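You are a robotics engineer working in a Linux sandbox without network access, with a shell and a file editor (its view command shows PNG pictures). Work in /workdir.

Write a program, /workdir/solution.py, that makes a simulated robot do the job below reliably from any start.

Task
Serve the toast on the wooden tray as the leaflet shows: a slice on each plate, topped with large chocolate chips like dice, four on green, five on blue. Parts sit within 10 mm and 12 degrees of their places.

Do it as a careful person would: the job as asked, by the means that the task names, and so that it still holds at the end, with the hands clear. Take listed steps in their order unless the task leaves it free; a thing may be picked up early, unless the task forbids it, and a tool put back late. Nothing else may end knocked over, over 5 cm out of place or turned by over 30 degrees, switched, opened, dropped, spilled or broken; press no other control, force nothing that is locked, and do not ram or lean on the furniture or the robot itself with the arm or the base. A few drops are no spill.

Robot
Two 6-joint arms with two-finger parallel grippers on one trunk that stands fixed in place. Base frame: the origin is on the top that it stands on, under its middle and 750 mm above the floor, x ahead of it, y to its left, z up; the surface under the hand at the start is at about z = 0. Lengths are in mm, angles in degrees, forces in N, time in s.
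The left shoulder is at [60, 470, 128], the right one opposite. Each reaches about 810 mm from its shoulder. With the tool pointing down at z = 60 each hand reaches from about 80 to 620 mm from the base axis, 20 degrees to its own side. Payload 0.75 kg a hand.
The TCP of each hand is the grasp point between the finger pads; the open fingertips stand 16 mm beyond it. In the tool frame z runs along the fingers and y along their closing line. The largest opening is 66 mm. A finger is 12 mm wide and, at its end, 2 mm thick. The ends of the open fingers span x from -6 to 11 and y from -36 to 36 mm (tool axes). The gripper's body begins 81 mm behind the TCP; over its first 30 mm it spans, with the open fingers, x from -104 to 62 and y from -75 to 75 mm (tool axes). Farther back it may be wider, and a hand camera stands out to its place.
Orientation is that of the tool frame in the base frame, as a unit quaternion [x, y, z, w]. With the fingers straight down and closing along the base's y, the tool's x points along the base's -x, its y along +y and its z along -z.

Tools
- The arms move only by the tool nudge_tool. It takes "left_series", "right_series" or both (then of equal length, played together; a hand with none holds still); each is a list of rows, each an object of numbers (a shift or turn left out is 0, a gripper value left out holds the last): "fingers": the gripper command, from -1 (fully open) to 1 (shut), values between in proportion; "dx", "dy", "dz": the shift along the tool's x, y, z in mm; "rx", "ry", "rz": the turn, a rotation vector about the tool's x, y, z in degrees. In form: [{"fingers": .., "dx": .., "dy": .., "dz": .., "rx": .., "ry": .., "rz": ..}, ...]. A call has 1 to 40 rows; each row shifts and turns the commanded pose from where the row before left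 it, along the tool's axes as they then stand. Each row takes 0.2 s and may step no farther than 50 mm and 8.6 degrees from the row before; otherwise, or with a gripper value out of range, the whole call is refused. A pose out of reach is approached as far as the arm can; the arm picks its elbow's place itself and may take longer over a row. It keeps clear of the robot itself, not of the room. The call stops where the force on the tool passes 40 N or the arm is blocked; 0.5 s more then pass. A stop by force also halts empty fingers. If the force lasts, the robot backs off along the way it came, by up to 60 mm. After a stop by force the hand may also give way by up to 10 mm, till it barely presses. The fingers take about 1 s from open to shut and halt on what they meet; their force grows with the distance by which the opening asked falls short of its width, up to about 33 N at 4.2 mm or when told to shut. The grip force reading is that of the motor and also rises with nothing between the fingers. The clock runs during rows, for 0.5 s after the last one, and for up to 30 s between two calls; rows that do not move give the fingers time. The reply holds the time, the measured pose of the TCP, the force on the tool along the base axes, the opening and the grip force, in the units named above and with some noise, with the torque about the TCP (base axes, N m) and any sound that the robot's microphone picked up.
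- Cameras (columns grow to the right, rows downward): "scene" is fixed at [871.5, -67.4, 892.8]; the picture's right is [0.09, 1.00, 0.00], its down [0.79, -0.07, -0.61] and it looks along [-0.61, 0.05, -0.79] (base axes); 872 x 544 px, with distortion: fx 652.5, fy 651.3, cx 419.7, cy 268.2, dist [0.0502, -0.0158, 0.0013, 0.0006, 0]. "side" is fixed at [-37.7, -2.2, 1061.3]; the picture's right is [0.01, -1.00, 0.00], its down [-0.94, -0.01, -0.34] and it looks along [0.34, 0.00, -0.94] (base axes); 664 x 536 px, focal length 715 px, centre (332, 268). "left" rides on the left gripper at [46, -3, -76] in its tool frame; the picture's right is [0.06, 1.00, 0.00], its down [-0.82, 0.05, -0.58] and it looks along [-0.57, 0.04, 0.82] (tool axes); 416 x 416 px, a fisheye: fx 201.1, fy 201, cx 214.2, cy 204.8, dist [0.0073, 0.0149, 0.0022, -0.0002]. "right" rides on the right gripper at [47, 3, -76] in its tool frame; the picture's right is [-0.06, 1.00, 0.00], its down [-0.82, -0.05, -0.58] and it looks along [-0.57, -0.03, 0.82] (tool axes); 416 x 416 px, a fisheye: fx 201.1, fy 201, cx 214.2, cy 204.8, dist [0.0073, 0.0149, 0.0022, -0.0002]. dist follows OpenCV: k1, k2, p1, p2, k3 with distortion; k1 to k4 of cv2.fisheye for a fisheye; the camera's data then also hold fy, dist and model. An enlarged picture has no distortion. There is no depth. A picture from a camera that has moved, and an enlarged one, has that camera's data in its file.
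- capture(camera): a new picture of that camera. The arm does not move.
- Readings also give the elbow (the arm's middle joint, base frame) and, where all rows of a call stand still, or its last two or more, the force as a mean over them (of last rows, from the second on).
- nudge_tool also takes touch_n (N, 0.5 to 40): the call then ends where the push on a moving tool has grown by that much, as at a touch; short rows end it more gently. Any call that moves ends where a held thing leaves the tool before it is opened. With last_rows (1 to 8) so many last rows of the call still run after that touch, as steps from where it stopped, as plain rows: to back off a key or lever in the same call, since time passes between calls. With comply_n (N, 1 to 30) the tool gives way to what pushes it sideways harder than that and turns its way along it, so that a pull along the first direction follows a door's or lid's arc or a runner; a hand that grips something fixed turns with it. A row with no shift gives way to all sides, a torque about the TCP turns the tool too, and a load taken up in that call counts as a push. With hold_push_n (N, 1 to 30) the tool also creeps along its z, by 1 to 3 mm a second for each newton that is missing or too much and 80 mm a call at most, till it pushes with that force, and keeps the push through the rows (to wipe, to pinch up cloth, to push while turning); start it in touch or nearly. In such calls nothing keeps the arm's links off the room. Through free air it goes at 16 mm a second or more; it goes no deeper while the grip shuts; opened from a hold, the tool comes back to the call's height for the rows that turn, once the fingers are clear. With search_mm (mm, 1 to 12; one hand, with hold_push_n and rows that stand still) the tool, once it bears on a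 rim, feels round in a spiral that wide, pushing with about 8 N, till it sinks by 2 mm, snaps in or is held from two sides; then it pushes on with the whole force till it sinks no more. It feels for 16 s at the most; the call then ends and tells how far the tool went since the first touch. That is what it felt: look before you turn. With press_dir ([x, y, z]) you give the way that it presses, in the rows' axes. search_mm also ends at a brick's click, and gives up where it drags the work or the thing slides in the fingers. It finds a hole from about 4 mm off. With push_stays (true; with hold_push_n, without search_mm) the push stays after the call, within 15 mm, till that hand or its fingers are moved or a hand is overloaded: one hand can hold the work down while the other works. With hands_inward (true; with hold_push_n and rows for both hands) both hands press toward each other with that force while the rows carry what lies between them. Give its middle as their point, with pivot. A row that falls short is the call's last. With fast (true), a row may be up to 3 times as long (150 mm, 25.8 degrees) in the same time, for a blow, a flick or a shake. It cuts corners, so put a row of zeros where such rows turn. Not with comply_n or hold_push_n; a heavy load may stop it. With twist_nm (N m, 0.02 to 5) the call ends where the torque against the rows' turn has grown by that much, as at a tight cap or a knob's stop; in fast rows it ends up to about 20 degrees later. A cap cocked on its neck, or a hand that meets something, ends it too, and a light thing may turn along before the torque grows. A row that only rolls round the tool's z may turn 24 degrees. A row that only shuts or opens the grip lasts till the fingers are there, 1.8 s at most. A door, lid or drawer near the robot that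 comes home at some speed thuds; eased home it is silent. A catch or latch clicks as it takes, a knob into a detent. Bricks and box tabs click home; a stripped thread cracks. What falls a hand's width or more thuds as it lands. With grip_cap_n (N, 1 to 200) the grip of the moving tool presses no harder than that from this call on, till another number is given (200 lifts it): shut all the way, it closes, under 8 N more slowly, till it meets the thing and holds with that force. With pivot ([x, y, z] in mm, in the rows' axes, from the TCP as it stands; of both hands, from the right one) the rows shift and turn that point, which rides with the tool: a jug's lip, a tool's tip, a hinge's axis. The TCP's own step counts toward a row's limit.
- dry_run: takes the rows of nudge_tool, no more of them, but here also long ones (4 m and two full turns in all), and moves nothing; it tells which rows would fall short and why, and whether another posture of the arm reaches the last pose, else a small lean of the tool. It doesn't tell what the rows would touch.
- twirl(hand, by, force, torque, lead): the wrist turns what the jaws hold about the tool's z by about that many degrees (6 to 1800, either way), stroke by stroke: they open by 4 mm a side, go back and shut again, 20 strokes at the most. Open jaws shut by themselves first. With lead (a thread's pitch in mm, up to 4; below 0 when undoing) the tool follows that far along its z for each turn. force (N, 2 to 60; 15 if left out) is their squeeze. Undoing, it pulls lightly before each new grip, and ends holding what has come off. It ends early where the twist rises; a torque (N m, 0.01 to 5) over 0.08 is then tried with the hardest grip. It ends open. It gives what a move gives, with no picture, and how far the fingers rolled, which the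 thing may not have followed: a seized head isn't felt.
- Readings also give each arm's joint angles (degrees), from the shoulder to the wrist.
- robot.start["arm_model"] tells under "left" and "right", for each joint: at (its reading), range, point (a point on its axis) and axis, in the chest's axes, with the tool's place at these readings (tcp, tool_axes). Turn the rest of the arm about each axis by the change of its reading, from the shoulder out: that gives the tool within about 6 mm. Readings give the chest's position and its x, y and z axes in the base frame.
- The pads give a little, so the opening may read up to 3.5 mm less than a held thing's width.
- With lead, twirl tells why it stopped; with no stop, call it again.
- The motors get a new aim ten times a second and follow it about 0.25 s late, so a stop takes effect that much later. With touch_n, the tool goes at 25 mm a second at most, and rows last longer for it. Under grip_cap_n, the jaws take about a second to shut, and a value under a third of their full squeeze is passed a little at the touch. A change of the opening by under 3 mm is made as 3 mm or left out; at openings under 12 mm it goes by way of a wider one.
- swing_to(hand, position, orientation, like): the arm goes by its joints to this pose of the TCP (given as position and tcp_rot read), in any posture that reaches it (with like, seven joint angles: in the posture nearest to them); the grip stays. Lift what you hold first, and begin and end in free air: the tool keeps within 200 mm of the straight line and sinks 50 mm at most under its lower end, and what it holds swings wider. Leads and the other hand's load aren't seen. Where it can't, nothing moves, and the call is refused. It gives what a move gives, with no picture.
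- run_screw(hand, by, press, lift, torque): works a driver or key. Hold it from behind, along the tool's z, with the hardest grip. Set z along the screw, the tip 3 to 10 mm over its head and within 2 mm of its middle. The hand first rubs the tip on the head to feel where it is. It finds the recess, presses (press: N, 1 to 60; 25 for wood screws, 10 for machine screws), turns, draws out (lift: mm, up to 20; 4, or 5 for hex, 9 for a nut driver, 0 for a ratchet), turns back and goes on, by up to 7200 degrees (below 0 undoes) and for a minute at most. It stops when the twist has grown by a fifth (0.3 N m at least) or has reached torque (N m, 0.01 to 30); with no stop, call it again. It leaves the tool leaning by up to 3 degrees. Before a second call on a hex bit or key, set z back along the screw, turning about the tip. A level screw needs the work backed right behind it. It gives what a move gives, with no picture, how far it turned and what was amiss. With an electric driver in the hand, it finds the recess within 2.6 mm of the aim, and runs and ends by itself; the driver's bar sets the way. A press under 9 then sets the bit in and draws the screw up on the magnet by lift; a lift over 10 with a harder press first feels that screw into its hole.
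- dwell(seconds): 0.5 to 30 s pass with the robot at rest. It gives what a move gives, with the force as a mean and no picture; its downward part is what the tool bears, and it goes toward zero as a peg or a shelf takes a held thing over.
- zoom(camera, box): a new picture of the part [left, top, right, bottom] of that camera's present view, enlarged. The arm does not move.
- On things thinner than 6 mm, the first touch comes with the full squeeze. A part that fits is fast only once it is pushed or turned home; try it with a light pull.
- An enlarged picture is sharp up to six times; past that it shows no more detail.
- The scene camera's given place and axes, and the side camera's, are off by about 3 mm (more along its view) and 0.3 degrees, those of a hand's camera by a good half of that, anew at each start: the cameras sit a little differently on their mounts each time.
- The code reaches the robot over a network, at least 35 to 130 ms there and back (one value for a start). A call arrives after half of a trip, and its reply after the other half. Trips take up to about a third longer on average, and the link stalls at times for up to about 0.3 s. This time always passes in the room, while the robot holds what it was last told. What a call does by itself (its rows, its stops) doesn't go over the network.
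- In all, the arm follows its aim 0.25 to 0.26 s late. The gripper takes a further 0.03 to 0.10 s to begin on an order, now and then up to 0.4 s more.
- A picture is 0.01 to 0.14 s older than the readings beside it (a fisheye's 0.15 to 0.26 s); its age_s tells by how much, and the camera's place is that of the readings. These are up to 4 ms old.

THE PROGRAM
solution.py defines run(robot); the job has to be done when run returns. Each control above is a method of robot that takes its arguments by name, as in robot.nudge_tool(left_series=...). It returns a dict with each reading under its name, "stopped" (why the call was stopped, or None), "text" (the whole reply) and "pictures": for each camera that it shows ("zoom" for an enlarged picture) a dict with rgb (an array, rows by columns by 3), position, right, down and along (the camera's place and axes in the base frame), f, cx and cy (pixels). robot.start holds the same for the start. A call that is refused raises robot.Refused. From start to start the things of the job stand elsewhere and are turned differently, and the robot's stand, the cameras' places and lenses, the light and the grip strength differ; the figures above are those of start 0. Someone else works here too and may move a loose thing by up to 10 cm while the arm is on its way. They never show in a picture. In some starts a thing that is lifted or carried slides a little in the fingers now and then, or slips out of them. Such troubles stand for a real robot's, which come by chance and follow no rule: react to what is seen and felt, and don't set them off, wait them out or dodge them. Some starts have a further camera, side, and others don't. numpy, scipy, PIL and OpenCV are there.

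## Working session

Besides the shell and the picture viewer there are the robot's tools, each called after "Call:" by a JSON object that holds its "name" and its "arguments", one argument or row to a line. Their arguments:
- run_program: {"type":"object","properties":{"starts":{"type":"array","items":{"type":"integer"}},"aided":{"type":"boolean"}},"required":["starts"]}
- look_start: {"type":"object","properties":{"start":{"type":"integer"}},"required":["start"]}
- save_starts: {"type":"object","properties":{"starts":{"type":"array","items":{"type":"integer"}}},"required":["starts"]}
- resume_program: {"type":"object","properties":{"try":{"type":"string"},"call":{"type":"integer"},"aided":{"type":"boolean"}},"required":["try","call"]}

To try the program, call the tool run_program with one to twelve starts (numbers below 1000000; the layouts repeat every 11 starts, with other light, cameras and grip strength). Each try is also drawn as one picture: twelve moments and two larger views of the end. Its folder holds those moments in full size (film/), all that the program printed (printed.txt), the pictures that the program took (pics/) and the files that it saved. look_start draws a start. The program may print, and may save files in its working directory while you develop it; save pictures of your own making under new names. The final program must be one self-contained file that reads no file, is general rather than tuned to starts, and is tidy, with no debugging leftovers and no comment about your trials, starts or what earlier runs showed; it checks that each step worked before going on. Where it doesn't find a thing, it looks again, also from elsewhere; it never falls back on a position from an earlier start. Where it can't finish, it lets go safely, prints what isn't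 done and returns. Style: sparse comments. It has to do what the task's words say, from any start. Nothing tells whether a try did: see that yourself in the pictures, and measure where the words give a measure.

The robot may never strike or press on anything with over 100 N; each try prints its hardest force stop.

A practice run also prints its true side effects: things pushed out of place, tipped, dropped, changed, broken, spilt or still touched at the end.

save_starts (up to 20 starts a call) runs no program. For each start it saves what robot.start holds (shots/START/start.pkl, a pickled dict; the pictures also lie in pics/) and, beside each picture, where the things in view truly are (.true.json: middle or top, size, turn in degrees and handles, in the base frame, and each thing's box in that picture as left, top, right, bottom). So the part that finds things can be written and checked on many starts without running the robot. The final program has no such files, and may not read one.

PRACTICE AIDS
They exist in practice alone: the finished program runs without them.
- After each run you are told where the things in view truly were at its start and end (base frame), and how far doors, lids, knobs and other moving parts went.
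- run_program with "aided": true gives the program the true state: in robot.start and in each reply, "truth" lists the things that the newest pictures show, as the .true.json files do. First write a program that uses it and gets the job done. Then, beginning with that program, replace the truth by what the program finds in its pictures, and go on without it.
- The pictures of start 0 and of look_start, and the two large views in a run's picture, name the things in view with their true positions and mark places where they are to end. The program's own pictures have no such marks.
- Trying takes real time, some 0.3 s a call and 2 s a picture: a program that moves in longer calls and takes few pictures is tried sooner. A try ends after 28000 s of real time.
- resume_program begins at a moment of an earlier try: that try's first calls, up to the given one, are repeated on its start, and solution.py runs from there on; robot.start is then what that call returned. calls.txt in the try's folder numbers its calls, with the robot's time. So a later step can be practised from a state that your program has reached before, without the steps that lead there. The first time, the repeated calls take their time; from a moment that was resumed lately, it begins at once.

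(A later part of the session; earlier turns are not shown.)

```bash
cd /workdir; cat src/10_*.py src/20_*.py
```

```text
"""Serve toast on the tray: two plates, a slice on each, and chocolate chips like dice.

Poses are 4x4 matrices; lengths are in mm and angles in degrees.
"""
import collections
import contextlib
import functools
import itertools
import math
import time

import cv2
import numpy as np
from scipy.spatial.transform import Rotation


class Trouble(Exception):
    """A step did not work."""


# Geometry

def move(x=0.0, y=0.0, z=0.0):
    T = np.eye(4)
    T[:3, 3] = x, y, z
    return T


def turn(i, j, angle):
    T = np.eye(4)
    T[i, i] = T[j, j] = math.cos(math.radians(angle))
    T[j, i] = math.sin(math.radians(angle))
    T[i, j] = -T[j, i]
    return T


def Rx(angle):
    return turn(1, 2, angle)


def Ry(angle):
    return turn(2, 0, angle)


def Rz(angle):
    return turn(0, 1, angle)


def inv(T):
    U = np.eye(4)
    U[:3, :3] = T[:3, :3].T
    U[:3, 3] = -U[:3, :3] @ T[:3, 3]
    return U


def twist(v):
    T = move(*v[:3])
    T[:3, :3] = cv2.Rodrigues(np.radians(v[3:6]))[0]
    return T


def untwist(T):
    return np.r_[T[:3, 3], Rotation.from_matrix(T[:3, :3]).as_rotvec(degrees=True)]


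def apply(T, points):
    return np.asarray(points) @ T[:3, :3].T + T[:3, 3]


def norm(v):
    return np.linalg.norm(v, axis=-1)


def unit(v):
    return v / (norm(v)[..., None] + 1e-12)


def at_most(length, v):
    return unit(v) * min(length, norm(v))


def bearing(v):
    return math.degrees(math.atan2(v[1], v[0]))


def tilt(T):
    return math.degrees(math.acos(min(1.0, max(-1.0, T[2, 2]))))


def wrap(angle):
    return (angle + 180) % 360 - 180


def ring(radius, z, count=72):
    a = (np.arange(count) + 0.5) * 2 * np.pi / count
    return np.c_[radius * np.cos(a), radius * np.sin(a), np.full(count, z)]


def rounded(half_x, half_y, radius, z):
    points = ring(radius, z, 32)
    return points + np.sign(points) * [half_x - radius, half_y - radius, 0]


def grid(xs, ys, zs):
    return np.stack(np.meshgrid(xs, ys, zs, indexing='ij'), -1).reshape(-1, 3).astype(float)


def linearise(function, x, states):
    value = function(x)
    slope = np.zeros((len(value), len(x)))
    for i in states:
        y = x.copy()
        y[i] += 0.01
        slope[:, i] = (function(y) - value) / 0.01
    return value, slope


class Belief:
    """One Gaussian over the errors of the arms, the cameras and the things' places."""

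    def __init__(self):
        self.x = np.zeros(0)
        self.P = np.zeros((0, 0))

    def add(self, sigma):
        index = len(self.x) + np.arange(len(sigma))
        self.x = np.pad(self.x, (0, len(sigma)))
        self.P = np.pad(self.P, (0, len(sigma)))
        self.loosen(index, sigma)
        return index

    def loosen(self, index, sigma):
        self.P[index, index] += np.square(sigma)

    def fade(self, index, keep, sigma):
        self.x[index] *= keep
        self.P[index] *= keep
        self.P[:, index] *= keep
        self.loosen(index, np.multiply(sigma, math.sqrt(1 - keep ** 2)))

    def spread(self, miss, states):
        value, slope = linearise(miss, self.x, states)
        return value, slope @ self.P @ slope.T

    def surprise(self, miss, states, weight):
        value, spread = self.spread(miss, states)
        return value @ np.linalg.solve(np.eye(len(value)) + weight @ spread, weight @ value)

    def fuse(self, miss, states, weight):
        x = self.x
        for _ in range(3):
            value, slope = linearise(miss, x, states)
            cross = self.P @ slope.T
            gain = cross @ np.linalg.solve(np.eye(len(value)) + weight @ slope @ cross, weight)
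            x = self.x - gain @ (value + slope @ (self.x - x))
        self.x = x
        self.P -= gain @ cross.T
        self.P = (self.P + self.P.T) / 2


class Frame:
    """An uncertain pose that rides on a parent: the room (None), an arm or another frame."""

    def __init__(self, belief, pose, sigma, parent=None):
        self.belief = belief
        self.index = belief.add(np.zeros(6))
        self.put(pose, sigma, parent)

    def put(self, pose, sigma, parent=None):
        self.parent = parent
        self.rest = inv(parent.at()) @ pose if parent else pose
        self.belief.fade(self.index, 0, sigma)

    def at(self, x=None):
        x = self.belief.x if x is None else x
        pose = self.rest @ twist(x[self.index])
        return self.parent.at(x) @ pose if self.parent else pose

    def states(self):
        return set(self.index) | (self.parent.states() if self.parent else set())


# The things

TRAY_FLOOR = 5.0
PLATE_RADIUS = 75.0
PLATE_RIM = 17.0
SLICE_ON_PLATE = 18.0
SLICE_THICKNESS = 12.0
SLICE_SIDE = np.array([(0, 57.4), (16, 55.3), (27, 49.6), (34.5, 42), (39, 30), (42.5, 10),
                       (43, -43), (42, -49), (37.5, -52.6)])
SLICE_OUTLINE = np.vstack([SLICE_SIDE, SLICE_SIDE[:0:-1] * [-1, 1]])
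SLICE_IN_RACK = [move(x, 0, 64.6) @ Rz(90) @ Rx(90) for x in (-26, 26)]
BOARD = Rz(-90) @ Rx(60)
# Strips across the leaflet: how far up, from where and to where.
BOARD_PRINTED = [(42, 62, 192), (92, 62, 192), (62, -85, 35), (92, -80, 40), (195, -190, -112)]
BOARD_BLANK = [(15, -90, 205), (125, -90, 50), (125, -205, -145), (150, -205, 95),
               (240, -205, 205)]

# The leaflet's plan: plates along the tray, chips about a slice's middle.
PLATE_PLACES = {'green': -81.0, 'blue': 81.0}
CORNERS = [(-24, 27), (24, 27), (-24, -27), (24, -27)]
CHIP_PLACES = {'green': CORNERS, 'blue': [(0, 0)] + CORNERS}

RESTING = np.array([1, 1, 0, 0, 0, 0.5])
LEVEL = np.array([0, 0, 0.3, 0.15, 0.15, 0])
ASKEW = np.array([0, 0, 6, 5, 5, 0])


def solid(pose, half, radius=0.0):
    """A box about the pose whose upright edges are rounded."""
    return pose, np.array(half, float), radius


def disc(radius, z):
    points = grid(np.arange(-radius, radius + 1, 5), np.arange(-radius, radius + 1, 5), [z])
    return points[norm(points[:, :2]) <= radius]


def within(outline, point):
    return cv2.pointPolygonTest(cv2.convexHull(np.float32(outline[:, :2])), point[:2], False) > 0


class Thing(Frame):
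    hulls = ()
    solids = ()
    marks = None
    yaws = (0,)
    symmetric = False
    colour = 'wood'
    rank = 0
    floor = 0.0
    lies_on = ()
    play = LEVEL + 10 * RESTING

    def __init__(self, belief, name):
        super().__init__(belief, np.eye(4), np.zeros(6))
        self.name = name
        self.known = self.handled = False
        self.hues = []
        self.chips = []

    def shapes(self):
        return self.hulls

    def template(self):
        """Groups of points that show the thing's colour (1) or do not (-1)."""
        return [(self.marks, 1)]

    def corners(self, pose):
        return apply(pose, self.hulls[0][::3])

    def held(self):
        return isinstance(self.parent, Arm)

    def sure(self):
        return self.known and np.sqrt(self.belief.P.diagonal()[self.index[:2]].max()) < 4.5


class Tray(Thing):
    hulls = [np.vstack([rounded(172.5, 92.5, 15, 15.5), rounded(169.5, 89.5, 12, 0)])]
    solids = [solid(move(0, y, 8.5), (172.5, 3.5, 8.5)) for y in (-89, 89)]
    solids += [solid(move(x, 0, 8.5), (3.5, 92.5, 8.5)) for x in (-169, 169)]
    marks = grid(np.arange(-170, 171, 5), np.arange(-90, 91, 5), [10])
    yaws = range(-88, 90, 4)
    floor = TRAY_FLOOR


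class Plate(Thing):
    hulls = [np.vstack([ring(PLATE_RADIUS, 17.5), ring(50, 0)])]
    solids = [solid(move(z=9.5), (75, 75, 9.5), 75)]
    marks = disc(75, 15)
    symmetric = True
    colour = 'glaze'
    rank = 1
    floor = 6.0
    lies_on = (Tray,)
    play = np.array([10, 10, 1, 1, 1, 0])


class Dish(Thing):
    hulls = [np.vstack([ring(82, 30), ring(68, 3)])]
    solids = [solid(move(z=15.5), (83, 83, 15.5), 83)]
    marks = disc(80, 25)
    symmetric = True
    colour = 'yellow'
    rank = 1
    floor = 4.2
    play = LEVEL + [10, 10, 0, 0, 0, 0]


class Slice(Thing):
    hulls = [np.array([(x, y, z) for x, y in SLICE_OUTLINE for z in (-5.5, 5.5)])]
    solids = [solid(move(y=2.4), (43, 55, 6), 6)]
    marks = np.array([point for point in disc(70, 5) if within(SLICE_OUTLINE, point)])
    yaws = range(0, 360, 10)
    colour = 'toast'
    rank = 2
    floor = SLICE_THICKNESS / 2
    lies_on = (Tray, Plate)
    play = np.array([8, 8, 2, 3, 3, 6])


class Chip(Thing):
    hulls = [np.vstack([ring(8.5, 0, 12), ring(3, 11, 6)])]


class Table(Thing):
    hulls = [grid((-50, 680), (-560, 560), [0])]
    rank = -1


class Rack(Thing):
    hulls = [grid((-50, 50), (-50, 50), (0, 12))]
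    solids = [solid(move(z=27.5), (50, 50, 27.5))]
    yaws = range(-90, 90, 6)
    rank = 3
    slices = ()

    def filled(self):
        return [s for s in self.slices if s.parent is self]

    def shapes(self):
        return self.hulls + [apply(s.rest, s.hulls[0]) for s in self.filled()]

    def template(self):
        faces = Slice.marks[Slice.marks[:, 1] % 25 == 0] * [1, 1, 0]
        base = grid(range(-45, 46, 10), range(-45, 46, 10), [10])
        return [(np.vstack([base] + [apply(s.rest, faces) for s in self.filled()]), 1)]


class Leaflet(Thing):
    hulls = [apply(BOARD, grid((-210, 210), (0, 305), (0, -3)))]
    solids = [solid(BOARD @ move(0, 152, -50), (210, 155, 50))]
    yaws = range(-15, 16, 3)
    colour = 'print'
    rank = 4

    def template(self):
        return [(apply(BOARD, [(u, v, 0) for v, a, b in strips for u in range(a, b, 5)]), sign)
                for strips, sign in ((BOARD_PRINTED, 1), (BOARD_BLANK, -1))]
```

```bash
cd /workdir; cat src/40_*.py
```

```text
# The arms

UPPER_ARM, FOREARM, HAND, BEND = 305.9, 300.0, 199.7, 11.31
JOINT_LOW = np.array([-165, -95, 35, -165, 14, -165])
JOINT_HIGH = np.array([165, 62, 160, 165, 120, 165])
DRIFT = np.array([0.12, 0.18, 0.15, 0.15, 0.15, 0.2])
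FULLY_OPEN = 66.0
STILL = {'dx': 0.0}
TIP = np.array([4.3, 0.0, 16.0])
PINCH = TIP - [0, 0, 7]
HAND_BOXES = [((-30, -75, -111), (30, 75, -81)), ((-104, -22, -152), (-55, 22, -108)),
              ((40, -14, -95), (62, 14, -68)), ((-55, -35, -200), (40, 35, -111))]
LINK_BOXES = [((-35, -35, 130), (35, 35, UPPER_ARM + 35)), ((-35, -35, 0), (35, 35, FOREARM + 25))]


def box_points(low, high, step):
    axes = [np.linspace(a, b, int(np.ceil((b - a) / step)) + 1) for a, b in zip(low, high)]
    points = grid(*axes)
    return points[((points == low) | (points == high)).sum(1) >= 2]


HAND_POINTS = np.vstack([box_points(*box, 25) for box in HAND_BOXES])
LINK_POINTS = [box_points(*box, 70) for box in LINK_BOXES]


def finger_pair(opening, depths):
    """Corners of both fingers at these distances behind their tips."""
    finger = np.vstack([grid((-0.4 - 0.18 * d, 9 + 0.26 * d), (0, 2.3 + 0.22 * d), [TIP[2] - d])
                        for d in depths]) + [0, opening / 2, 0]
    return [finger, finger * [1, -1, 1]]


def link_poses(base, q):
    upper = base @ Rz(q[0]) @ Ry(q[1] + BEND)
    fore = upper @ move(z=UPPER_ARM) @ Ry(q[2] - BEND)
    return upper, fore, fore @ move(z=FOREARM) @ Rz(q[3]) @ Ry(q[4]) @ Rz(q[5]) @ move(z=HAND)


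def joint_angles(base, pose):
    """Out of reach they come out beyond the limits."""
    pose = inv(base) @ pose
    wrist = pose[:3, 3] - HAND * pose[:3, 2]
    c = (wrist @ wrist - UPPER_ARM ** 2 - FOREARM ** 2) / (2 * UPPER_ARM * FOREARM)
    elbow = math.acos(min(1.0, max(-1.0, c)))
    lean = 90 - bearing((norm(wrist[:2]), wrist[2]))
    lean -= bearing((UPPER_ARM + FOREARM * math.cos(elbow), FOREARM * math.sin(elbow)))
    elbow = math.degrees(elbow)
    M = inv(Rz(bearing(wrist)) @ Ry(lean + elbow)) @ pose
    return np.array([bearing(wrist), lean - BEND, elbow + BEND,
                     bearing(M[:, 2]), tilt(M), bearing((-M[2, 0], M[2, 1]))])


def torques(q):
    """What an arm's own weight puts on each joint, in N m."""
    upper, fore, tool = link_poses(np.eye(4), q)
    elbow, wrist = fore[:3, 3], tool[:3, 3] - HAND * tool[:3, 2]
    hand = 0.9 * 90 * tool[:3, 2]
    lower = hand + 1.3 * (wrist - elbow)
    whole = lower + 2.1 * elbow
    pitch = (fore @ Rz(q[3]))[:3, 1]
    pairs = (whole, upper[:3, 1]), (lower, upper[:3, 1]), (hand, fore[:3, 2]), (hand, pitch)
    return 0.0098 * np.array([0] + [m[0] * a[1] - m[1] * a[0] for m, a in pairs] + [0])


class Arm:
    """Joint angles are those of a plain six-joint arm with the wrist bent one way only.

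    Readings and commands refer to the nominal base, true poses to the shoulder as it is believed.
    """

    def __init__(self, robot, belief, side):
        self.robot, self.belief, self.side = robot, belief, side
        self.sign = 1 if side == 'left' else -1
        self.base = move(60, 470 * self.sign, 128)
        self.shoulder = Frame(belief, self.base, [4.5, 4.5, 2, 0.4, 0.4, 0])
        self.offset = belief.add([1.2, 1, 0.6, 3.5, 2, 2.5])
        self.sag = belief.add([0, 0.1, 0.1, 0.3, 0.3, 0])
        self.drift = belief.add(DRIFT)
        self.load, self.grip = None, None
        self.q = None
        self.read(robot.start)
        self.lost()
        picture = robot.start['pictures'][side]
        self.mount = inv(self.nominal(self.q)) @ camera_pose(picture)
        self.camera = Camera(belief, side, self.at() @ self.mount, [1, 1, 2, .2, .2, .2], self)

    def nominal(self, q):
        return link_poses(self.base, q)[2]

    def links(self, q, x=None):
        return link_poses(self.shoulder.at(x), q)

    def joints(self, pose):
        return joint_angles(self.shoulder.at(), pose)

    def error(self, x, weight):
        return x[self.offset] + x[self.drift] + x[self.sag] * weight

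    def angles(self, x=None):
        return self.q + self.error(self.belief.x if x is None else x, self.weight)

    def at(self, x=None):
        return self.links(self.angles(x), x)[2]

    def states(self):
        return set(np.r_[self.offset, self.sag[1:5], self.drift]) | self.shoulder.states()

    def boxes(self):
        upper, fore, tool = self.links(self.angles())
        half = self.opening / 2 + 15
        boxes = LINK_BOXES + HAND_BOXES + [((-20, -half, -81), (25, half, 16))]
        return list(zip([upper, fore] + [tool] * 5, boxes))

    def read(self, reply):
        pose = move(*reply[self.side + '_position'])
        pose[:3, :3] = Rotation.from_quat(reply[self.side + '_tcp_rot']).as_matrix()
        self.opening = reply[self.side + '_opening']
        self.squeeze = reply[self.side + '_gripper_force']
        self.upthrust = reply[self.side + '_wrist_force'][2]
        self.adopt(pose)

    def adopt(self, reading):
        q = joint_angles(self.base, reading)
        if self.q is not None:
            self.belief.fade(self.drift, math.exp(-norm(wrap(q - self.q)) / 70), DRIFT)
        self.q, self.weight = q, torques(q)

    def lag(self, q, way):
        """How far the command has to lead the joints against sag and friction."""
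        load = torques(q)[1]
        sag = np.array([0, -0.2 - 0.13 * load, -0.35, 0, -0.15, 0])
        return sag + way * [0.15, 0.13 + 0.083 * abs(load), 0.4, 0.1, 0.25, 0.1]

    def lost(self):
        """After a stop, the robot's commanded pose is known only roughly."""
        self.way, self.bias = np.zeros(6), np.zeros(6)
        self.aim = self.nominal(self.q + self.lag(self.q, self.way))
        self.synced = False

    def sync(self):
        if not self.synced:
            orientation = Rotation.from_matrix(self.aim[:3, :3]).as_quat().tolist()
            try:
                self.read(self.robot.swing_to(hand=self.side, position=self.aim[:3, 3].tolist(),
                                              orientation=orientation))
                self.synced = True
            except self.robot.Refused:
                pass

    def order(self, rows, **options):
        reply = self.robot.nudge_tool(**{self.side + '_series': rows}, **options)
        self.read(reply)
        if reply['stopped']:
            self.lost()
        return reply['stopped']

    def send(self, rows):
        for i in range(0, len(rows), 40):
            if reason := self.order(rows[i:i + 40]):
                raise Trouble(reason)

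    def follow(self, path, opening=None):
        """Go through true joint angles, one row each."""
        rows, last = [], self.q
        for angles in path:
            wanted = angles - self.error(self.belief.x, torques(angles))
            self.way = np.clip(self.way + (wanted - last) / 0.08, -1, 1)
            aim = self.nominal(wanted + self.lag(wanted, self.way) + self.bias)
            count = 1 + int(max(norm(untwist(inv(self.aim) @ aim).reshape(2, 3)) / [45, 8]))
            for left in range(count, 0, -1):
                step = untwist(inv(self.aim) @ aim) / left
                rows.append(dict(zip(('dx', 'dy', 'dz', 'rx', 'ry', 'rz'), step.tolist())))
                self.aim = self.aim @ twist(step)
            last = wanted
        if opening is not None:
            rows[0]['fingers'] = 1 - 2 * opening / FULLY_OPEN
        self.send(rows + [STILL])
        self.bias = np.clip(self.bias + 0.8 * (last - self.q), -2, 2)

    def line(self, start, end, step):
        """Joint angles along a straight move that eases in and out."""
        shift, spin = end[:3, 3] - start[:3, 3], untwist(inv(start) @ end)[3:]
        count = 1 + int(1.3 * max(norm(shift), 5 * norm(spin)) / step)
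        return [self.joints(move(*t * shift) @ start @ twist(np.r_[0, 0, 0, t * spin]))
                for t in eased(count)]

    def slide(self, pose, step=12, opening=None):
        self.follow(self.line(self.at(), pose, step), opening)

    def settle(self, pose, within=0.8):
        for _ in range(4):
            if norm(self.at()[:3, 3] - pose[:3, 3]) < within:
                break
            self.slide(pose)

    def arrive(self, pose, within=0.8):
        """Stop a little short first, so that friction is met the same way at the end."""
        gap = self.at()[:3, 3] - pose[:3, 3]
        if norm(gap) > 9:
            self.slide(move(*6 * unit(gap)) @ pose)
        self.slide(pose)
        self.settle(pose, within)

    def lower(self, pose):
        """Come down to a pose on a hard floor, or to the floor if that is met first."""
        for _ in range(3):
            self.slide(pose)
            if self.at()[2, 3] < pose[2, 3] + 1 or self.upthrust > 3.5:
                break
        self.relax()

    def relax(self):
        """Stop leaning on whatever the hand has met."""
        self.way, self.bias = np.zeros(6), np.zeros(6)
        self.follow([self.angles()])

    def fingers(self, opening, force=None):
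        options = {'grip_cap_n': force} if force else {}
        self.order([{'fingers': 1 - 2 * opening / FULLY_OPEN}, STILL], **options)

    def hold(self):
        """The force on what is between the fingers, once it has come to rest."""
        forces = []
        while len(forces) < 3 or np.ptp(forces[-3:]) > 2 and len(forces) < 10:
            self.order([STILL])
            forces.append(self.squeeze if self.opening > 1 else 0)
        return np.mean(forces[-3:])

    def holding(self):
        return self.opening > 1 and (self.squeeze > 1 or self.hold() > 0.5)


def eased(count):
    t = np.arange(1, count + 1) / count
    return t - 0.4 * np.sin(2 * np.pi * t) / (2 * np.pi)
```

```bash
cd /workdir; cat src/70_*.py | head -330
```

```text
# The job

# For the left hand; the right one mirrors them.
REST = ((300, 440, 300), 0, 0)
LOOKOUTS = [((240, 250, 330), -70, 0), ((200, 200, 330), -25, 32), ((330, 360, 330), -20, 0),
            ((90, 230, 330), -85, 0), ((350, 200, 300), -45, 15)]
TOLERANCE, TURN_TOLERANCE = 10.0, 12.0
ATTEMPTS = 7

# A way to pick or place: how easy it is, tool poses in free air before and after, and its terms.
Option = collections.namedtuple('Option', 'ease before after terms')
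Goal = collections.namedtuple('Goal', 'text miss limit step')
Plan = collections.namedtuple('Plan', 'merit arm pick place', defaults=(0.0, None, None, None))


def best(plans):
    return max(plans, key=lambda plan: plan.merit, default=Plan())


class Hands(Scene):
    """Moving, looking and holding, whatever the thing."""

    def go(self, arm, pose, opening=None):
        arm.sync()
        load = arm.load.corners(inv(arm.at()) @ arm.load.at()) if arm.load else None
        room = Room(self, arm, max(arm.opening, opening or 0), load=load)
        path = room.route(arm.at(), pose, 16 if arm.load else 26)
        if path is None:
            raise Trouble(f'the {arm.side} arm has no clear way')
        arm.follow(path, opening)

    def station(self, spot, arms=None):
        (x, y, z), heading, lean = spot
        for arm in sorted(arms or self.arms, key=lambda arm: arm.sign * arm.at()[1, 3]):
            pose = aimed((x, y * arm.sign, z), heading * arm.sign, lean)
            if not arm.load and norm(untwist(inv(pose) @ arm.at())) > 25:
                self.go(arm, pose, FULLY_OPEN)

    def tour(self):
        """What all cameras show from one lookout after another."""
        for spot in LOOKOUTS:
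            with contextlib.suppress(Trouble):
                self.station(spot)
            yield zip(*map(self.look, self.fixed + [arm.camera for arm in self.arms]))

    def survey(self):
        """Look till every thing has been seen."""
        unseen = [t for t in self.things if t.parent is not self.rack and not t.held()]
        needless = [self.leaflet] + [self.rack] * (not self.rack.filled())
        unseen = [t for t in unseen if not (t.known and t in needless)]
        for count, (views, verdicts) in enumerate(self.tour()):
            for thing in list(unseen):
                verdict = [seen.get(thing) for seen in verdicts]
                if not any(verdict) and False in verdict:
                    thing.known = False
                ready = not thing.known and (count or thing.rank < Rack.rank)
                if any(verdict) or ready and self.find(thing, views):
                    unseen.remove(thing)
            if not unseen:
                return
        missing = [thing.name for thing in unseen if not thing.known and thing not in needless]
        if missing:
            raise Trouble('not found: ' + ', '.join(missing))

    def confirm(self, camera, *needed):
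        """Look for the needed things; where this camera cannot tell, the fixed ones decide."""
        view, seen = self.look(camera)
        for thing in needed:
            sights = itertools.chain([seen], (self.look(other)[1] for other in self.fixed))
            if not next((s[thing] for s in sights if s.get(thing) is not None), thing.sure()):
                raise Trouble(f'the {thing.name} is not where it should be')
        return view

    def see(self, camera, *needed):
        """Look, and make sure that nothing has been moved."""
        before = {t: t.at() for t in self.things if t.known and not t.held()}
        view = self.confirm(camera, *needed)
        for thing, pose in before.items():
            if norm((thing.at() - pose)[:3, 3]) > 15:
                raise Trouble(f'the {thing.name} has moved')
        return view

    def inspect(self, arm, surface):
        """Look at a thing and the chips on it from straight above."""
        arm.slide(up(arm.at(), max(0, 80 - arm.at()[2, 3])))
        room, middle = Room(self, arm, FULLY_OPEN), surface.at()[:3, 3]
        heading = bearing(middle - arm.base[:3, 3])
        poses = {lean: aimed(middle, heading, lean) @ move(-25, 0, -100) for lean in (0, 10, 20, 30)}
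        self.go(arm, poses[max(poses, key=lambda k: room.ease(poses[k]) * (60 - k))], FULLY_OPEN)
        self.sight_chips(self.confirm(arm.camera, surface), surface)

    def transfer(self, arm, thing, picks, places):
        """The best pair of a pick and a place that clear ways lead to."""
        def merit(pair):
            way = arm.joints(pair[0].after) - arm.joints(pair[1].before)
            return pair[0].ease * pair[1].ease * math.exp(-norm(way) / 600)

        pairs = [(a, b) for a in picks if a.ease for b in places if b.ease]
        pairs.sort(key=merit)
        for _ in range(10):
            if not pairs:
                break
            pick, place = pairs.pop()
            loaded = Room(self, arm, 15, without=[thing], load=thing.corners(inv(pick.terms)))
            if not arm.load and not Room(self, arm, FULLY_OPEN).route(arm.at(), pick.before, 40):
                pairs = [pair for pair in pairs if pair[0] is not pick]
            elif loaded.route(pick.after, place.before, 40):
                return Plan(merit((pick, place)), arm, pick, place)
        return Plan()

    def approach(self, thing, planner, opening):
        self.station(REST)
        plan = planner()
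        if not plan.merit:
            raise Trouble(f'the {thing.name} cannot be reached')
        self.go(plan.arm, plan.pick.before, opening)
        return plan.arm, plan.pick.terms

    def pinch(self, arm, thing, widths, openings=(0,), force=200):
        """Shut to one opening after another till the thing is held."""
        wide = arm.opening
        for opening in openings:
            arm.fingers(opening, force)
            if arm.hold() > 0.7 and widths[0] < arm.opening < widths[1]:
                arm.load, thing.handled = thing, True
                return
            arm.fingers(wide)
        raise Trouble(f'the fingers missed the {thing.name}')

    def lift(self, arm, height):
        arm.slide(up(arm.at(), height), 8)
        if not arm.holding():
            raise Trouble(f'the {arm.load.name} has not come along')

    def carry(self, arm, places):
        """Take the load to the best of the places."""
        held = Option(1.0, arm.at(), arm.at(), inv(arm.load.at()) @ arm.at())
        plan = self.transfer(arm, arm.load, [held], places)
        if not plan.merit:
            raise Trouble(f'the {arm.load.name} cannot be brought to its place')
        self.go(arm, plan.place.before)
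        if not arm.holding():
            raise Trouble(f'the {arm.load.name} has slipped out')
        return plan.place.terms

    def release(self, arm):
        """Open the fingers where they are; what they held has to be found anew."""
        arm.fingers(min(FULLY_OPEN, arm.opening + 14))
        if arm.load:
            arm.load.put(arm.load.at(), np.zeros(6))
            arm.load.known, arm.load = False, None

    def withdraw(self, arm):
        """Get a hand away from the things after a step was broken off."""
        if (arm.hold() < 0.5 or not arm.load) and arm.opening < 17:
            self.release(arm)
        room = Room(self, arm, arm.opening)
        for distance, height in ((0 if arm.load else 30, 0), (0, 40), (0, 40)):
            pose = up(back(arm.at(), distance), height)
            if room.clearance(arm.angles()) > 60:
                break
            if joint_room(arm.joints(pose)) > -5:
                arm.slide(pose, 8)
            else:
                arm.follow([arm.angles() - [0, rise, 0, 0, 0, 0] for rise in range(1, 6)])

    def let_go(self, arm):
        """Set a load down on whatever is below it."""
        if arm.load:
            room = Room(self, arm, arm.opening, load=arm.load.corners(inv(arm.at()) @ arm.load.at()))
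            poses = [up(arm.at(), -depth) for depth in range(0, 600, 3)]
            arm.slide(next(pose for pose in poses if room.clearance(arm.joints(pose)) < 3), 6)
            self.release(arm)
        self.withdraw(arm)


class Job(Hands):
    def __init__(self, robot):
        super().__init__(robot)
        self.end = 0
        self.served = {}
        self.attempts = collections.Counter()
        self.accepted = set()

    # Plates

    def plate_place(self, name):
        return self.tray.at() @ Rz(self.end) @ move(PLATE_PLACES[name], 0, TRAY_FLOOR)

    def plate_miss(self, name):
        plate = self.plates[name]
        if not plate.known or plate.held():
            return math.inf
        off = inv(self.plate_place(name)) @ plate.at()
        return max(norm(off[:3, 3]) / TOLERANCE, tilt(off) / TURN_TOLERANCE)

    def plate_offset(self, name):
        return (self.plate_place(name) - self.plates[name].at())[:2, 3]

    def rim_options(self, arm, plate, pose, grip, shift=(0, 0)):
        room = Room(self, arm, RIM_OPENING, touching=(GROUND, plate), without=[plate])
        options = []
        for heading in range(0, 360, 10):
            tool = pose @ Rz(heading) @ grip
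            outside = up(back(tool, 45), 70)
            ease = room.ease(tool, move(*shift) @ tool, back(tool, 15), up(tool, 55), outside)
            options.append(Option(ease, outside, up(tool, 55), Rz(heading) @ grip))
        return options

    def plate_places(self, arm, name, grip):
        options = self.rim_options(arm, self.plates[name], self.plate_place(name), grip)
        return [option._replace(before=option.after) for option in options]

    def plan_plate(self, name, shift=(0, 0)):
        plate = self.plates[name]
        return best(self.transfer(arm, plate, self.rim_options(arm, plate, plate.at(), grip, shift),
                                  self.plate_places(arm, name, grip))
                    for arm in self.arms for grip in map(rim_grip, (90, -90)))

    def grip_plate(self, name, shift):
        plate = self.plates[name]
        arm, grip = self.approach(plate, lambda: self.plan_plate(name, shift), RIM_OPENING)
        self.see(arm.camera, plate)
        arm.slide(back(plate.at() @ grip, 40))
        arm.arrive(back(plate.at() @ grip, 24), 1.5)
        self.see(arm.camera, plate)
        arm.slide(back(plate.at() @ grip, 17))
        arm.arrive(plate.at() @ grip, 3)
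        self.pinch(arm, plate, (1, 8))
        arm.grip = grip
        return arm

    def lift_plate(self, arm, plate):
        droop = about(apply(arm.at(), PINCH), 17 * unit(np.cross([0, 0, 1], arm.at()[:3, 2])))
        plate.put(droop @ plate.at(), [3, 3, 6, 4, 4, 0], arm)
        self.lift(arm, 55)
        self.see(arm.camera, plate)

    def bring_plate(self, arm, name):
        plate = self.plates[name]
        grip = self.carry(arm, self.plate_places(arm, name, arm.grip))
        for camera in self.fixed:
            self.see(camera)
        self.belief.loosen(plate.index, [3, 3, 3, 3, 3, 0])
        self.see(arm.camera, plate)
        droop = tilt(plate.at()) * unit(np.cross(plate.at()[:3, 2], [0, 0, 1]))
        level = about(apply(arm.at(), PINCH), droop) @ plate.at()
        slip = (level - arm.at() @ inv(grip))[:2, 3]
        tool = move(*at_most(4, slip) - slip) @ self.plate_place(name) @ grip
        arm.settle(up(tool, 45), 1.5)
        arm.arrive(up(tool, 2), 2)
        plate.put(self.plate_place(name), [5, 5, 1, 1, 1, 0], self.tray)

    def seat_plate(self, arm, name):
        """Slide a plate that is gripped and stands on the tray to its place, and let go."""
        plate, arm.load = self.plates[name], None
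        for _ in range(3):
            self.see(arm.camera)
            shift = self.plate_offset(name)
            if norm(shift) < 2.5:
                break
            arm.settle(move(*shift) @ arm.at(), 1.2)
            plate.put(move(*shift) @ plate.at(), [3, 3, 1, 1, 1, 0], self.tray)
        arm.relax()
        arm.fingers(16)
        plate.put(move(*-self.plate_offset(name)) @ self.plate_place(name),
                  [5, 5, 0.5, 0.3, 0.3, 0], self.tray)
        arm.slide(up(back(arm.at(), 2), 4), opening=28)
        arm.slide(back(arm.at(), 40), 8)
        arm.slide(up(arm.at(), 60))
        self.see(arm.camera, plate)

    def set_plate(self, name):
        plate = self.plates[name]
        nearby = self.plate_miss(name) < (6 if name in self.served else 2)
        arm = plate.parent
        if not plate.held():
            arm = self.grip_plate(name, self.plate_offset(name) * nearby)
            if not nearby:
                self.lift_plate(arm, plate)
        if not nearby:
            self.bring_plate(arm, name)
        self.seat_plate(arm, name)

    # Slices

    def slice_place(self, name):
        """The middle of the plate as it stands, a little toward its place on the tray."""
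        off = -self.plate_offset(name)
        return move(*off - at_most(3, 0.4 * off), SLICE_ON_PLATE) @ self.plate_place(name)

    def slice_miss(self, name):
        toast = self.served.get(name)
        if not toast or not toast.known or toast.held():
            return math.inf
        off = untwist(inv(up(self.plate_place(name), SLICE_ON_PLATE)) @ toast.at())
        on_plate = norm((toast.at() - self.plates[name].at())[:2, 3])
        return max(norm(off[:3]) / TOLERANCE, on_plate / TOLERANCE, norm(off[3:]) / TURN_TOLERANCE)

    def slice_places(self, arm, name, toast, grip):
        narrow, wide = (Room(self, arm, opening, (GROUND, self.plates[name]), [toast])
                        for opening in (15, FULLY_OPEN))
        options = []
        for face, slope in itertools.product((0, 180), (37, 45, 53)):
            stood, *open_poses = [self.slice_place(name) @ pose
                                  for pose in laying(Ry(face) @ grip, slope)]
            ease = min(narrow.ease(stood, up(stood, 40)), wide.ease(stood, *open_poses))
            options.append(Option(ease * (1.3 - slope / 100), up(stood, 40), None, (face, slope)))
        return options

    def plan_slice(self, name, toast):
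        plans = []
        for arm in self.arms:
            room = Room(self, arm, 30, without=[toast])
            for side, roll in itertools.product(range(-90, 91, 15), (0, 180)):
                grip = face_grip(side, roll)
                tool = toast.at() @ grip
                ease = room.ease(tool, back(tool, 70), up(tool, 60))
                ease *= math.cos(math.radians(wrap(4 * side) / 4)) ** 3
                if ease:
                    pick = Option(ease, back(tool, 70), up(tool, 60), grip)
                    places = self.slice_places(arm, name, toast, grip)
                    plans.append(self.transfer(arm, toast, [pick], places))
        return best(plans)

    def pick_slice(self, name, slices):
        self.station(REST)
        plans = {toast: self.plan_slice(name, toast) for toast in slices}
```

```bash
cd /workdir; cat src/70_*.py | tail -n +331
```

```text
        toast = max(plans, key=lambda t: plans[t].merit)
        arm, grip = self.approach(toast, lambda: plans[toast], 30)
        landmark = toast if toast.known else self.rack
        self.see(arm.camera, landmark)
        arm.arrive(back(toast.at() @ grip, 32), 2)
        self.see(arm.camera, landmark)
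        arm.arrive(toast.at() @ grip, 1)
        self.pinch(arm, toast, (8, 14), SOFT_OPENINGS)
        toast.put(toast.at(), [2, 2, 1, 2, 2, 2], arm)
        toast.known, self.served[name] = True, toast
        self.lift(arm, 60)

    def lay_slice(self, name):
        toast = self.served[name]
        arm = toast.parent
        face, slope = self.carry(arm, self.slice_places(arm, name, toast, inv(toast.at()) @ arm.at()))
        toast.put(toast.at() @ Ry(face), [4, 4, 1, 1.5, 1.5, 4], arm)
        for camera in [arm.camera] + self.fixed:
            self.see(camera)
        stood, *open_poses = [self.slice_place(name) @ pose
                              for pose in laying(inv(toast.at()) @ arm.at(), slope)]
        arm.arrive(up(stood, 3), 2)
        arm.fingers(22)
        arm.load = None
        toast.put(self.slice_place(name), toast.play, self.tray)
        arm.fingers(FULLY_OPEN)
        for pose in open_poses:
            arm.slide(pose, 6)
        self.inspect(arm, toast)

    def push_slice(self, name):
        """Push a slice to its place on the plate, from the side where that gains most."""
        toast = self.served[name]
        tips = TIP + np.outer([-1, 1], [0, PUSH_OPENING / 2, 0])

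        def stroke(touch, outward):
            return toast.at() @ move(*5 * outward) @ touch, self.slice_place(name) @ touch

        def plans():
            for arm in self.arms:
                room = Room(self, arm, PUSH_OPENING, (GROUND, self.plates[name], toast))
                for side, lean, roll in itertools.product(
                        range(0, 360, 90), (-20, 0, 12, 25, 40), (0, 180)):
                    touch, outward = edge_touch(side, lean, roll)
                    start, end = stroke(touch, outward)
                    ways = apply(touch, tips) - apply(inv(toast.at()) @ end, tips)
                    ease = room.ease(start, end, up(start, 50)) * (1 - abs(lean - 10) / 60)
                    yield Plan(max(0, *ways @ outward) * ease ** 0.3, arm,
                               Option(ease, up(start, 50), None, (touch, outward)))

        arm, (touch, outward) = self.approach(toast, lambda: best(plans()), PUSH_OPENING)
        self.see(arm.camera, toast)
        start, end = stroke(touch, outward)
        arm.arrive(up(start, 12), 1.5)
        arm.slide(up(start, 2), 6)
        arm.slide(end, 3)
        arm.slide(up(move(*4 * toast.at()[:3, :3] @ outward) @ arm.at(), 4), 6)
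        pushed = untwist(inv(toast.at()) @ self.slice_place(name))
        toast.put(toast.at() @ twist(0.7 * pushed), toast.play, self.tray)
        self.inspect(arm, toast)

    def set_slice(self, name):
        toast = self.served.get(name)
        if self.slice_miss(name) < 4:
            self.push_slice(name)
        else:
            if not toast or not toast.held():
                self.pick_slice(name, [toast] if toast else self.rack.filled())
            self.lay_slice(name)

    def check_slices(self):
        for toast in self.served.values():
            self.inspect(self.chip_arm(), toast)

    # Chips

    def chip_arm(self):
        """The arm by the dish, with the other one out of its way."""
        arm = min(self.arms, key=lambda arm: norm((arm.base - self.dish.at())[:3, 3]))
        self.station(REST, [self.other(arm)])
        return arm

    def chip_place(self, name, spot):
        """In the slice's frame: between the place on the tray and the one on the slice."""
        planned = apply(inv(self.served[name].at()) @ self.plate_place(name), (*spot, SLICE_ON_PLATE))
        return np.r_[spot + at_most(4, (planned[:2] - spot) / 2), Slice.floor]

    def chip_miss(self, name, spot):
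        if self.slice_miss(name) == math.inf:
            return math.inf
        misses = [norm(chip - self.chip_place(name, spot)) for chip in self.served[name].chips]
        return min(misses, default=math.inf) / TOLERANCE

    def spare_chips(self, name, spot):
        """Chips that hold no other place, stray ones first."""
        for surface in [*self.served.values(), *self.plates.values(), self.tray, self.table, self.dish]:
            taken = [self.chip_place(n, s) for n, toast in self.served.items() if toast is surface
                     for s in CHIP_PLACES[n] if (n, s) != (name, spot)]
            for chip in surface.chips:
                if all(norm(chip - place) > TOLERANCE for place in taken):
                    yield surface, chip

    def chip_options(self, arm, surface, point, grip):
        room = Room(self, arm, CHIP_OPENING, (GROUND, surface))
        others = [apply(surface.at(), chip) for chip in surface.chips if norm(chip - point) > 3]
        point = apply(surface.at(), point)
        options = []
        for heading in range(0, 360, 15):
            tool = move(*point) @ Rz(heading) @ grip
            tips = apply(tool, np.vstack(finger_pair(CHIP_OPENING, [5])))
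            gap = min([norm(tips - other).min() for other in others] + [16])
            ease = room.ease(up(tool, 5), up(tool, 45)) * max(0.01, gap / 8 - 1)
            options.append(Option(ease, up(tool, 45), up(tool, 45), Rz(heading) @ grip))
        return options

    def plan_chip(self, source, target):
        plans = []
        for arm, lean in itertools.product(self.arms, (0, 12, 24, 36)):
            grip = chip_grip(lean)
            picks, places = (self.chip_options(arm, *spot, grip) for spot in (source, target))
            plan = self.transfer(arm, self.chip, picks, places)
            plans.append(plan._replace(merit=plan.merit * (1 - lean / 50) ** 2))
        return best(plans)

    def hunt_chips(self, name, spot):
        self.check_slices()
        tour = self.tour()
        while not any(self.spare_chips(name, spot)) and (sight := next(tour, None)):
            views, _ = sight
            for surface in [*self.plates.values(), self.tray, self.table, self.dish]:
                self.sight_strays(views, surface)
        self.station(REST)

    def pick_chip(self, name, spot):
        arm = self.chip_arm()
        if not any(self.spare_chips(name, spot)):
            self.inspect(arm, self.dish)
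        if not any(self.spare_chips(name, spot)):
            self.hunt_chips(name, spot)
        surface, chip = next(self.spare_chips(name, spot), (None, None))
        if not surface:
            raise Trouble('no spare chip is to be seen')
        plan = self.plan_chip((surface, chip), (self.served[name], self.chip_place(name, spot)))
        if not plan.merit:
            raise Trouble('the chip cannot be reached')
        arm, grip = plan.arm, plan.pick.terms
        self.station(REST, [self.other(arm)])
        self.go(arm, plan.pick.before, CHIP_OPENING)
        self.sight_chips(self.see(arm.camera, surface), surface)
        surface.chips.sort(key=lambda other: norm(other - chip))
        if not surface.chips or norm(surface.chips[0] - chip) > 12:
            raise Trouble('the chip is not where it was')
        foot = move(*apply(surface.at(), surface.chips.pop(0)))
        arm.arrive(up(foot @ grip, 12), 1.2)
        arm.slide(up(foot @ grip, 5))
        arm.fingers(21)
        arm.lower(foot @ grip)
        self.pinch(arm, self.chip, (9, 19), force=6)
        self.chip.put(foot, np.zeros(6), arm)
        arm.grip = grip
        self.lift(arm, 45)

    def set_chip(self, name, spot):
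        if not self.chip.held():
            self.pick_chip(name, spot)
        arm, toast = self.chip.parent, self.served[name]
        grip = self.carry(arm, self.chip_options(arm, toast, self.chip_place(name, spot), arm.grip))
        self.see(arm.camera, toast)
        tool = move(*apply(toast.at(), self.chip_place(name, spot))) @ grip
        arm.arrive(up(tool, 9), 1.2)
        arm.slide(up(tool, 2), 6)
        arm.fingers(CHIP_OPENING)
        arm.load = None
        self.chip.put(tool, np.zeros(6))
        self.inspect(arm, toast)

    # The whole

    def end_merit(self, end):
        """How well the arms can serve with the tray taken this way round; its ends are alike."""
        self.end = end
        standing = {name: plate.rest for name, plate in self.plates.items()}
        merits = []
        for name, plate in self.plates.items():
            merits.append(self.plan_plate(name).merit)
            plate.rest = self.plate_place(name) @ inv(plate.at()) @ plate.rest
        merits += [best(self.plan_slice(name, t) for t in self.rack.slices).merit for name in standing]
        for name, plate in self.plates.items():
            plate.rest = standing[name]
        as_pictured = self.plate_place('green')[0, 1] > 0.7
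        return min(merits) * (3 if as_pictured else 1)

    def goals(self):
        """What is to be done, in the leaflet's order."""
        for name in PLATE_PLACES:
            yield Goal(f'{name} plate on the tray', self.plate_miss(name), 0.35,
                       functools.partial(self.set_plate, name))
        for name in PLATE_PLACES:
            yield Goal(f'slice on the {name} plate', self.slice_miss(name), 0.6,
                       functools.partial(self.set_slice, name))
        for name, spots in CHIP_PLACES.items():
            for number, spot in enumerate(spots, 1):
                yield Goal(f'chip {number} on {name}', self.chip_miss(name, spot), 0.6,
                           functools.partial(self.set_chip, name, spot))

    def next_goal(self):
        """A part is held to well under the tolerance at first, and less strictly with each attempt."""
        for goal in self.goals():
            limit = 1 if goal.text in self.accepted else goal.limit + 0.1 * self.attempts[goal.text]
            if goal.miss > min(0.9, limit):
                self.accepted.discard(goal.text)
                return goal
            self.accepted.add(goal.text)
        return None

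    def prepare(self):
        for arm in self.arms:
            self.sight_fingers(self.view(arm.camera))
        self.survey()
        blue, green = sorted(self.plates.values(), key=lambda plate: np.median(plate.hues))
        self.plates = {'green': green, 'blue': blue}
        for name, plate in self.plates.items():
            plate.name = name + ' plate'
        self.station(REST)
        self.end = max((0, 180), key=self.end_merit)

    def work(self):
        goal = self.next_goal()
        while goal:
            self.attempts[goal.text] += 1
            if self.attempts[goal.text] > ATTEMPTS:
                raise Trouble(f'no success with: {goal.text}')
            try:
                goal.step()
            except (Trouble, self.robot.Refused) as trouble:
                print(f'{goal.text}: {trouble}; looking again')
                for arm in self.arms:
                    with contextlib.suppress(Trouble):
                        self.withdraw(arm)
                self.survey()
            if not any(arm.load for arm in self.arms):
                goal = self.next_goal()

    def serve(self):
        self.prepare()
        while self.next_goal():
            self.work()
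            self.check_slices()


def run(robot):
    job = Job(robot)
    try:
        job.serve()
    except (Trouble, robot.Refused) as trouble:
        print(f'Stopped: {trouble}')
    for arm in job.arms:
        with contextlib.suppress(Trouble, robot.Refused):
            job.let_go(arm)
            job.station(REST, [arm])
    undone = [goal.text for goal in job.goals() if goal.miss > 1]
    print('Not done: ' + ', '.join(undone) if undone else 'The toast is served.')
```

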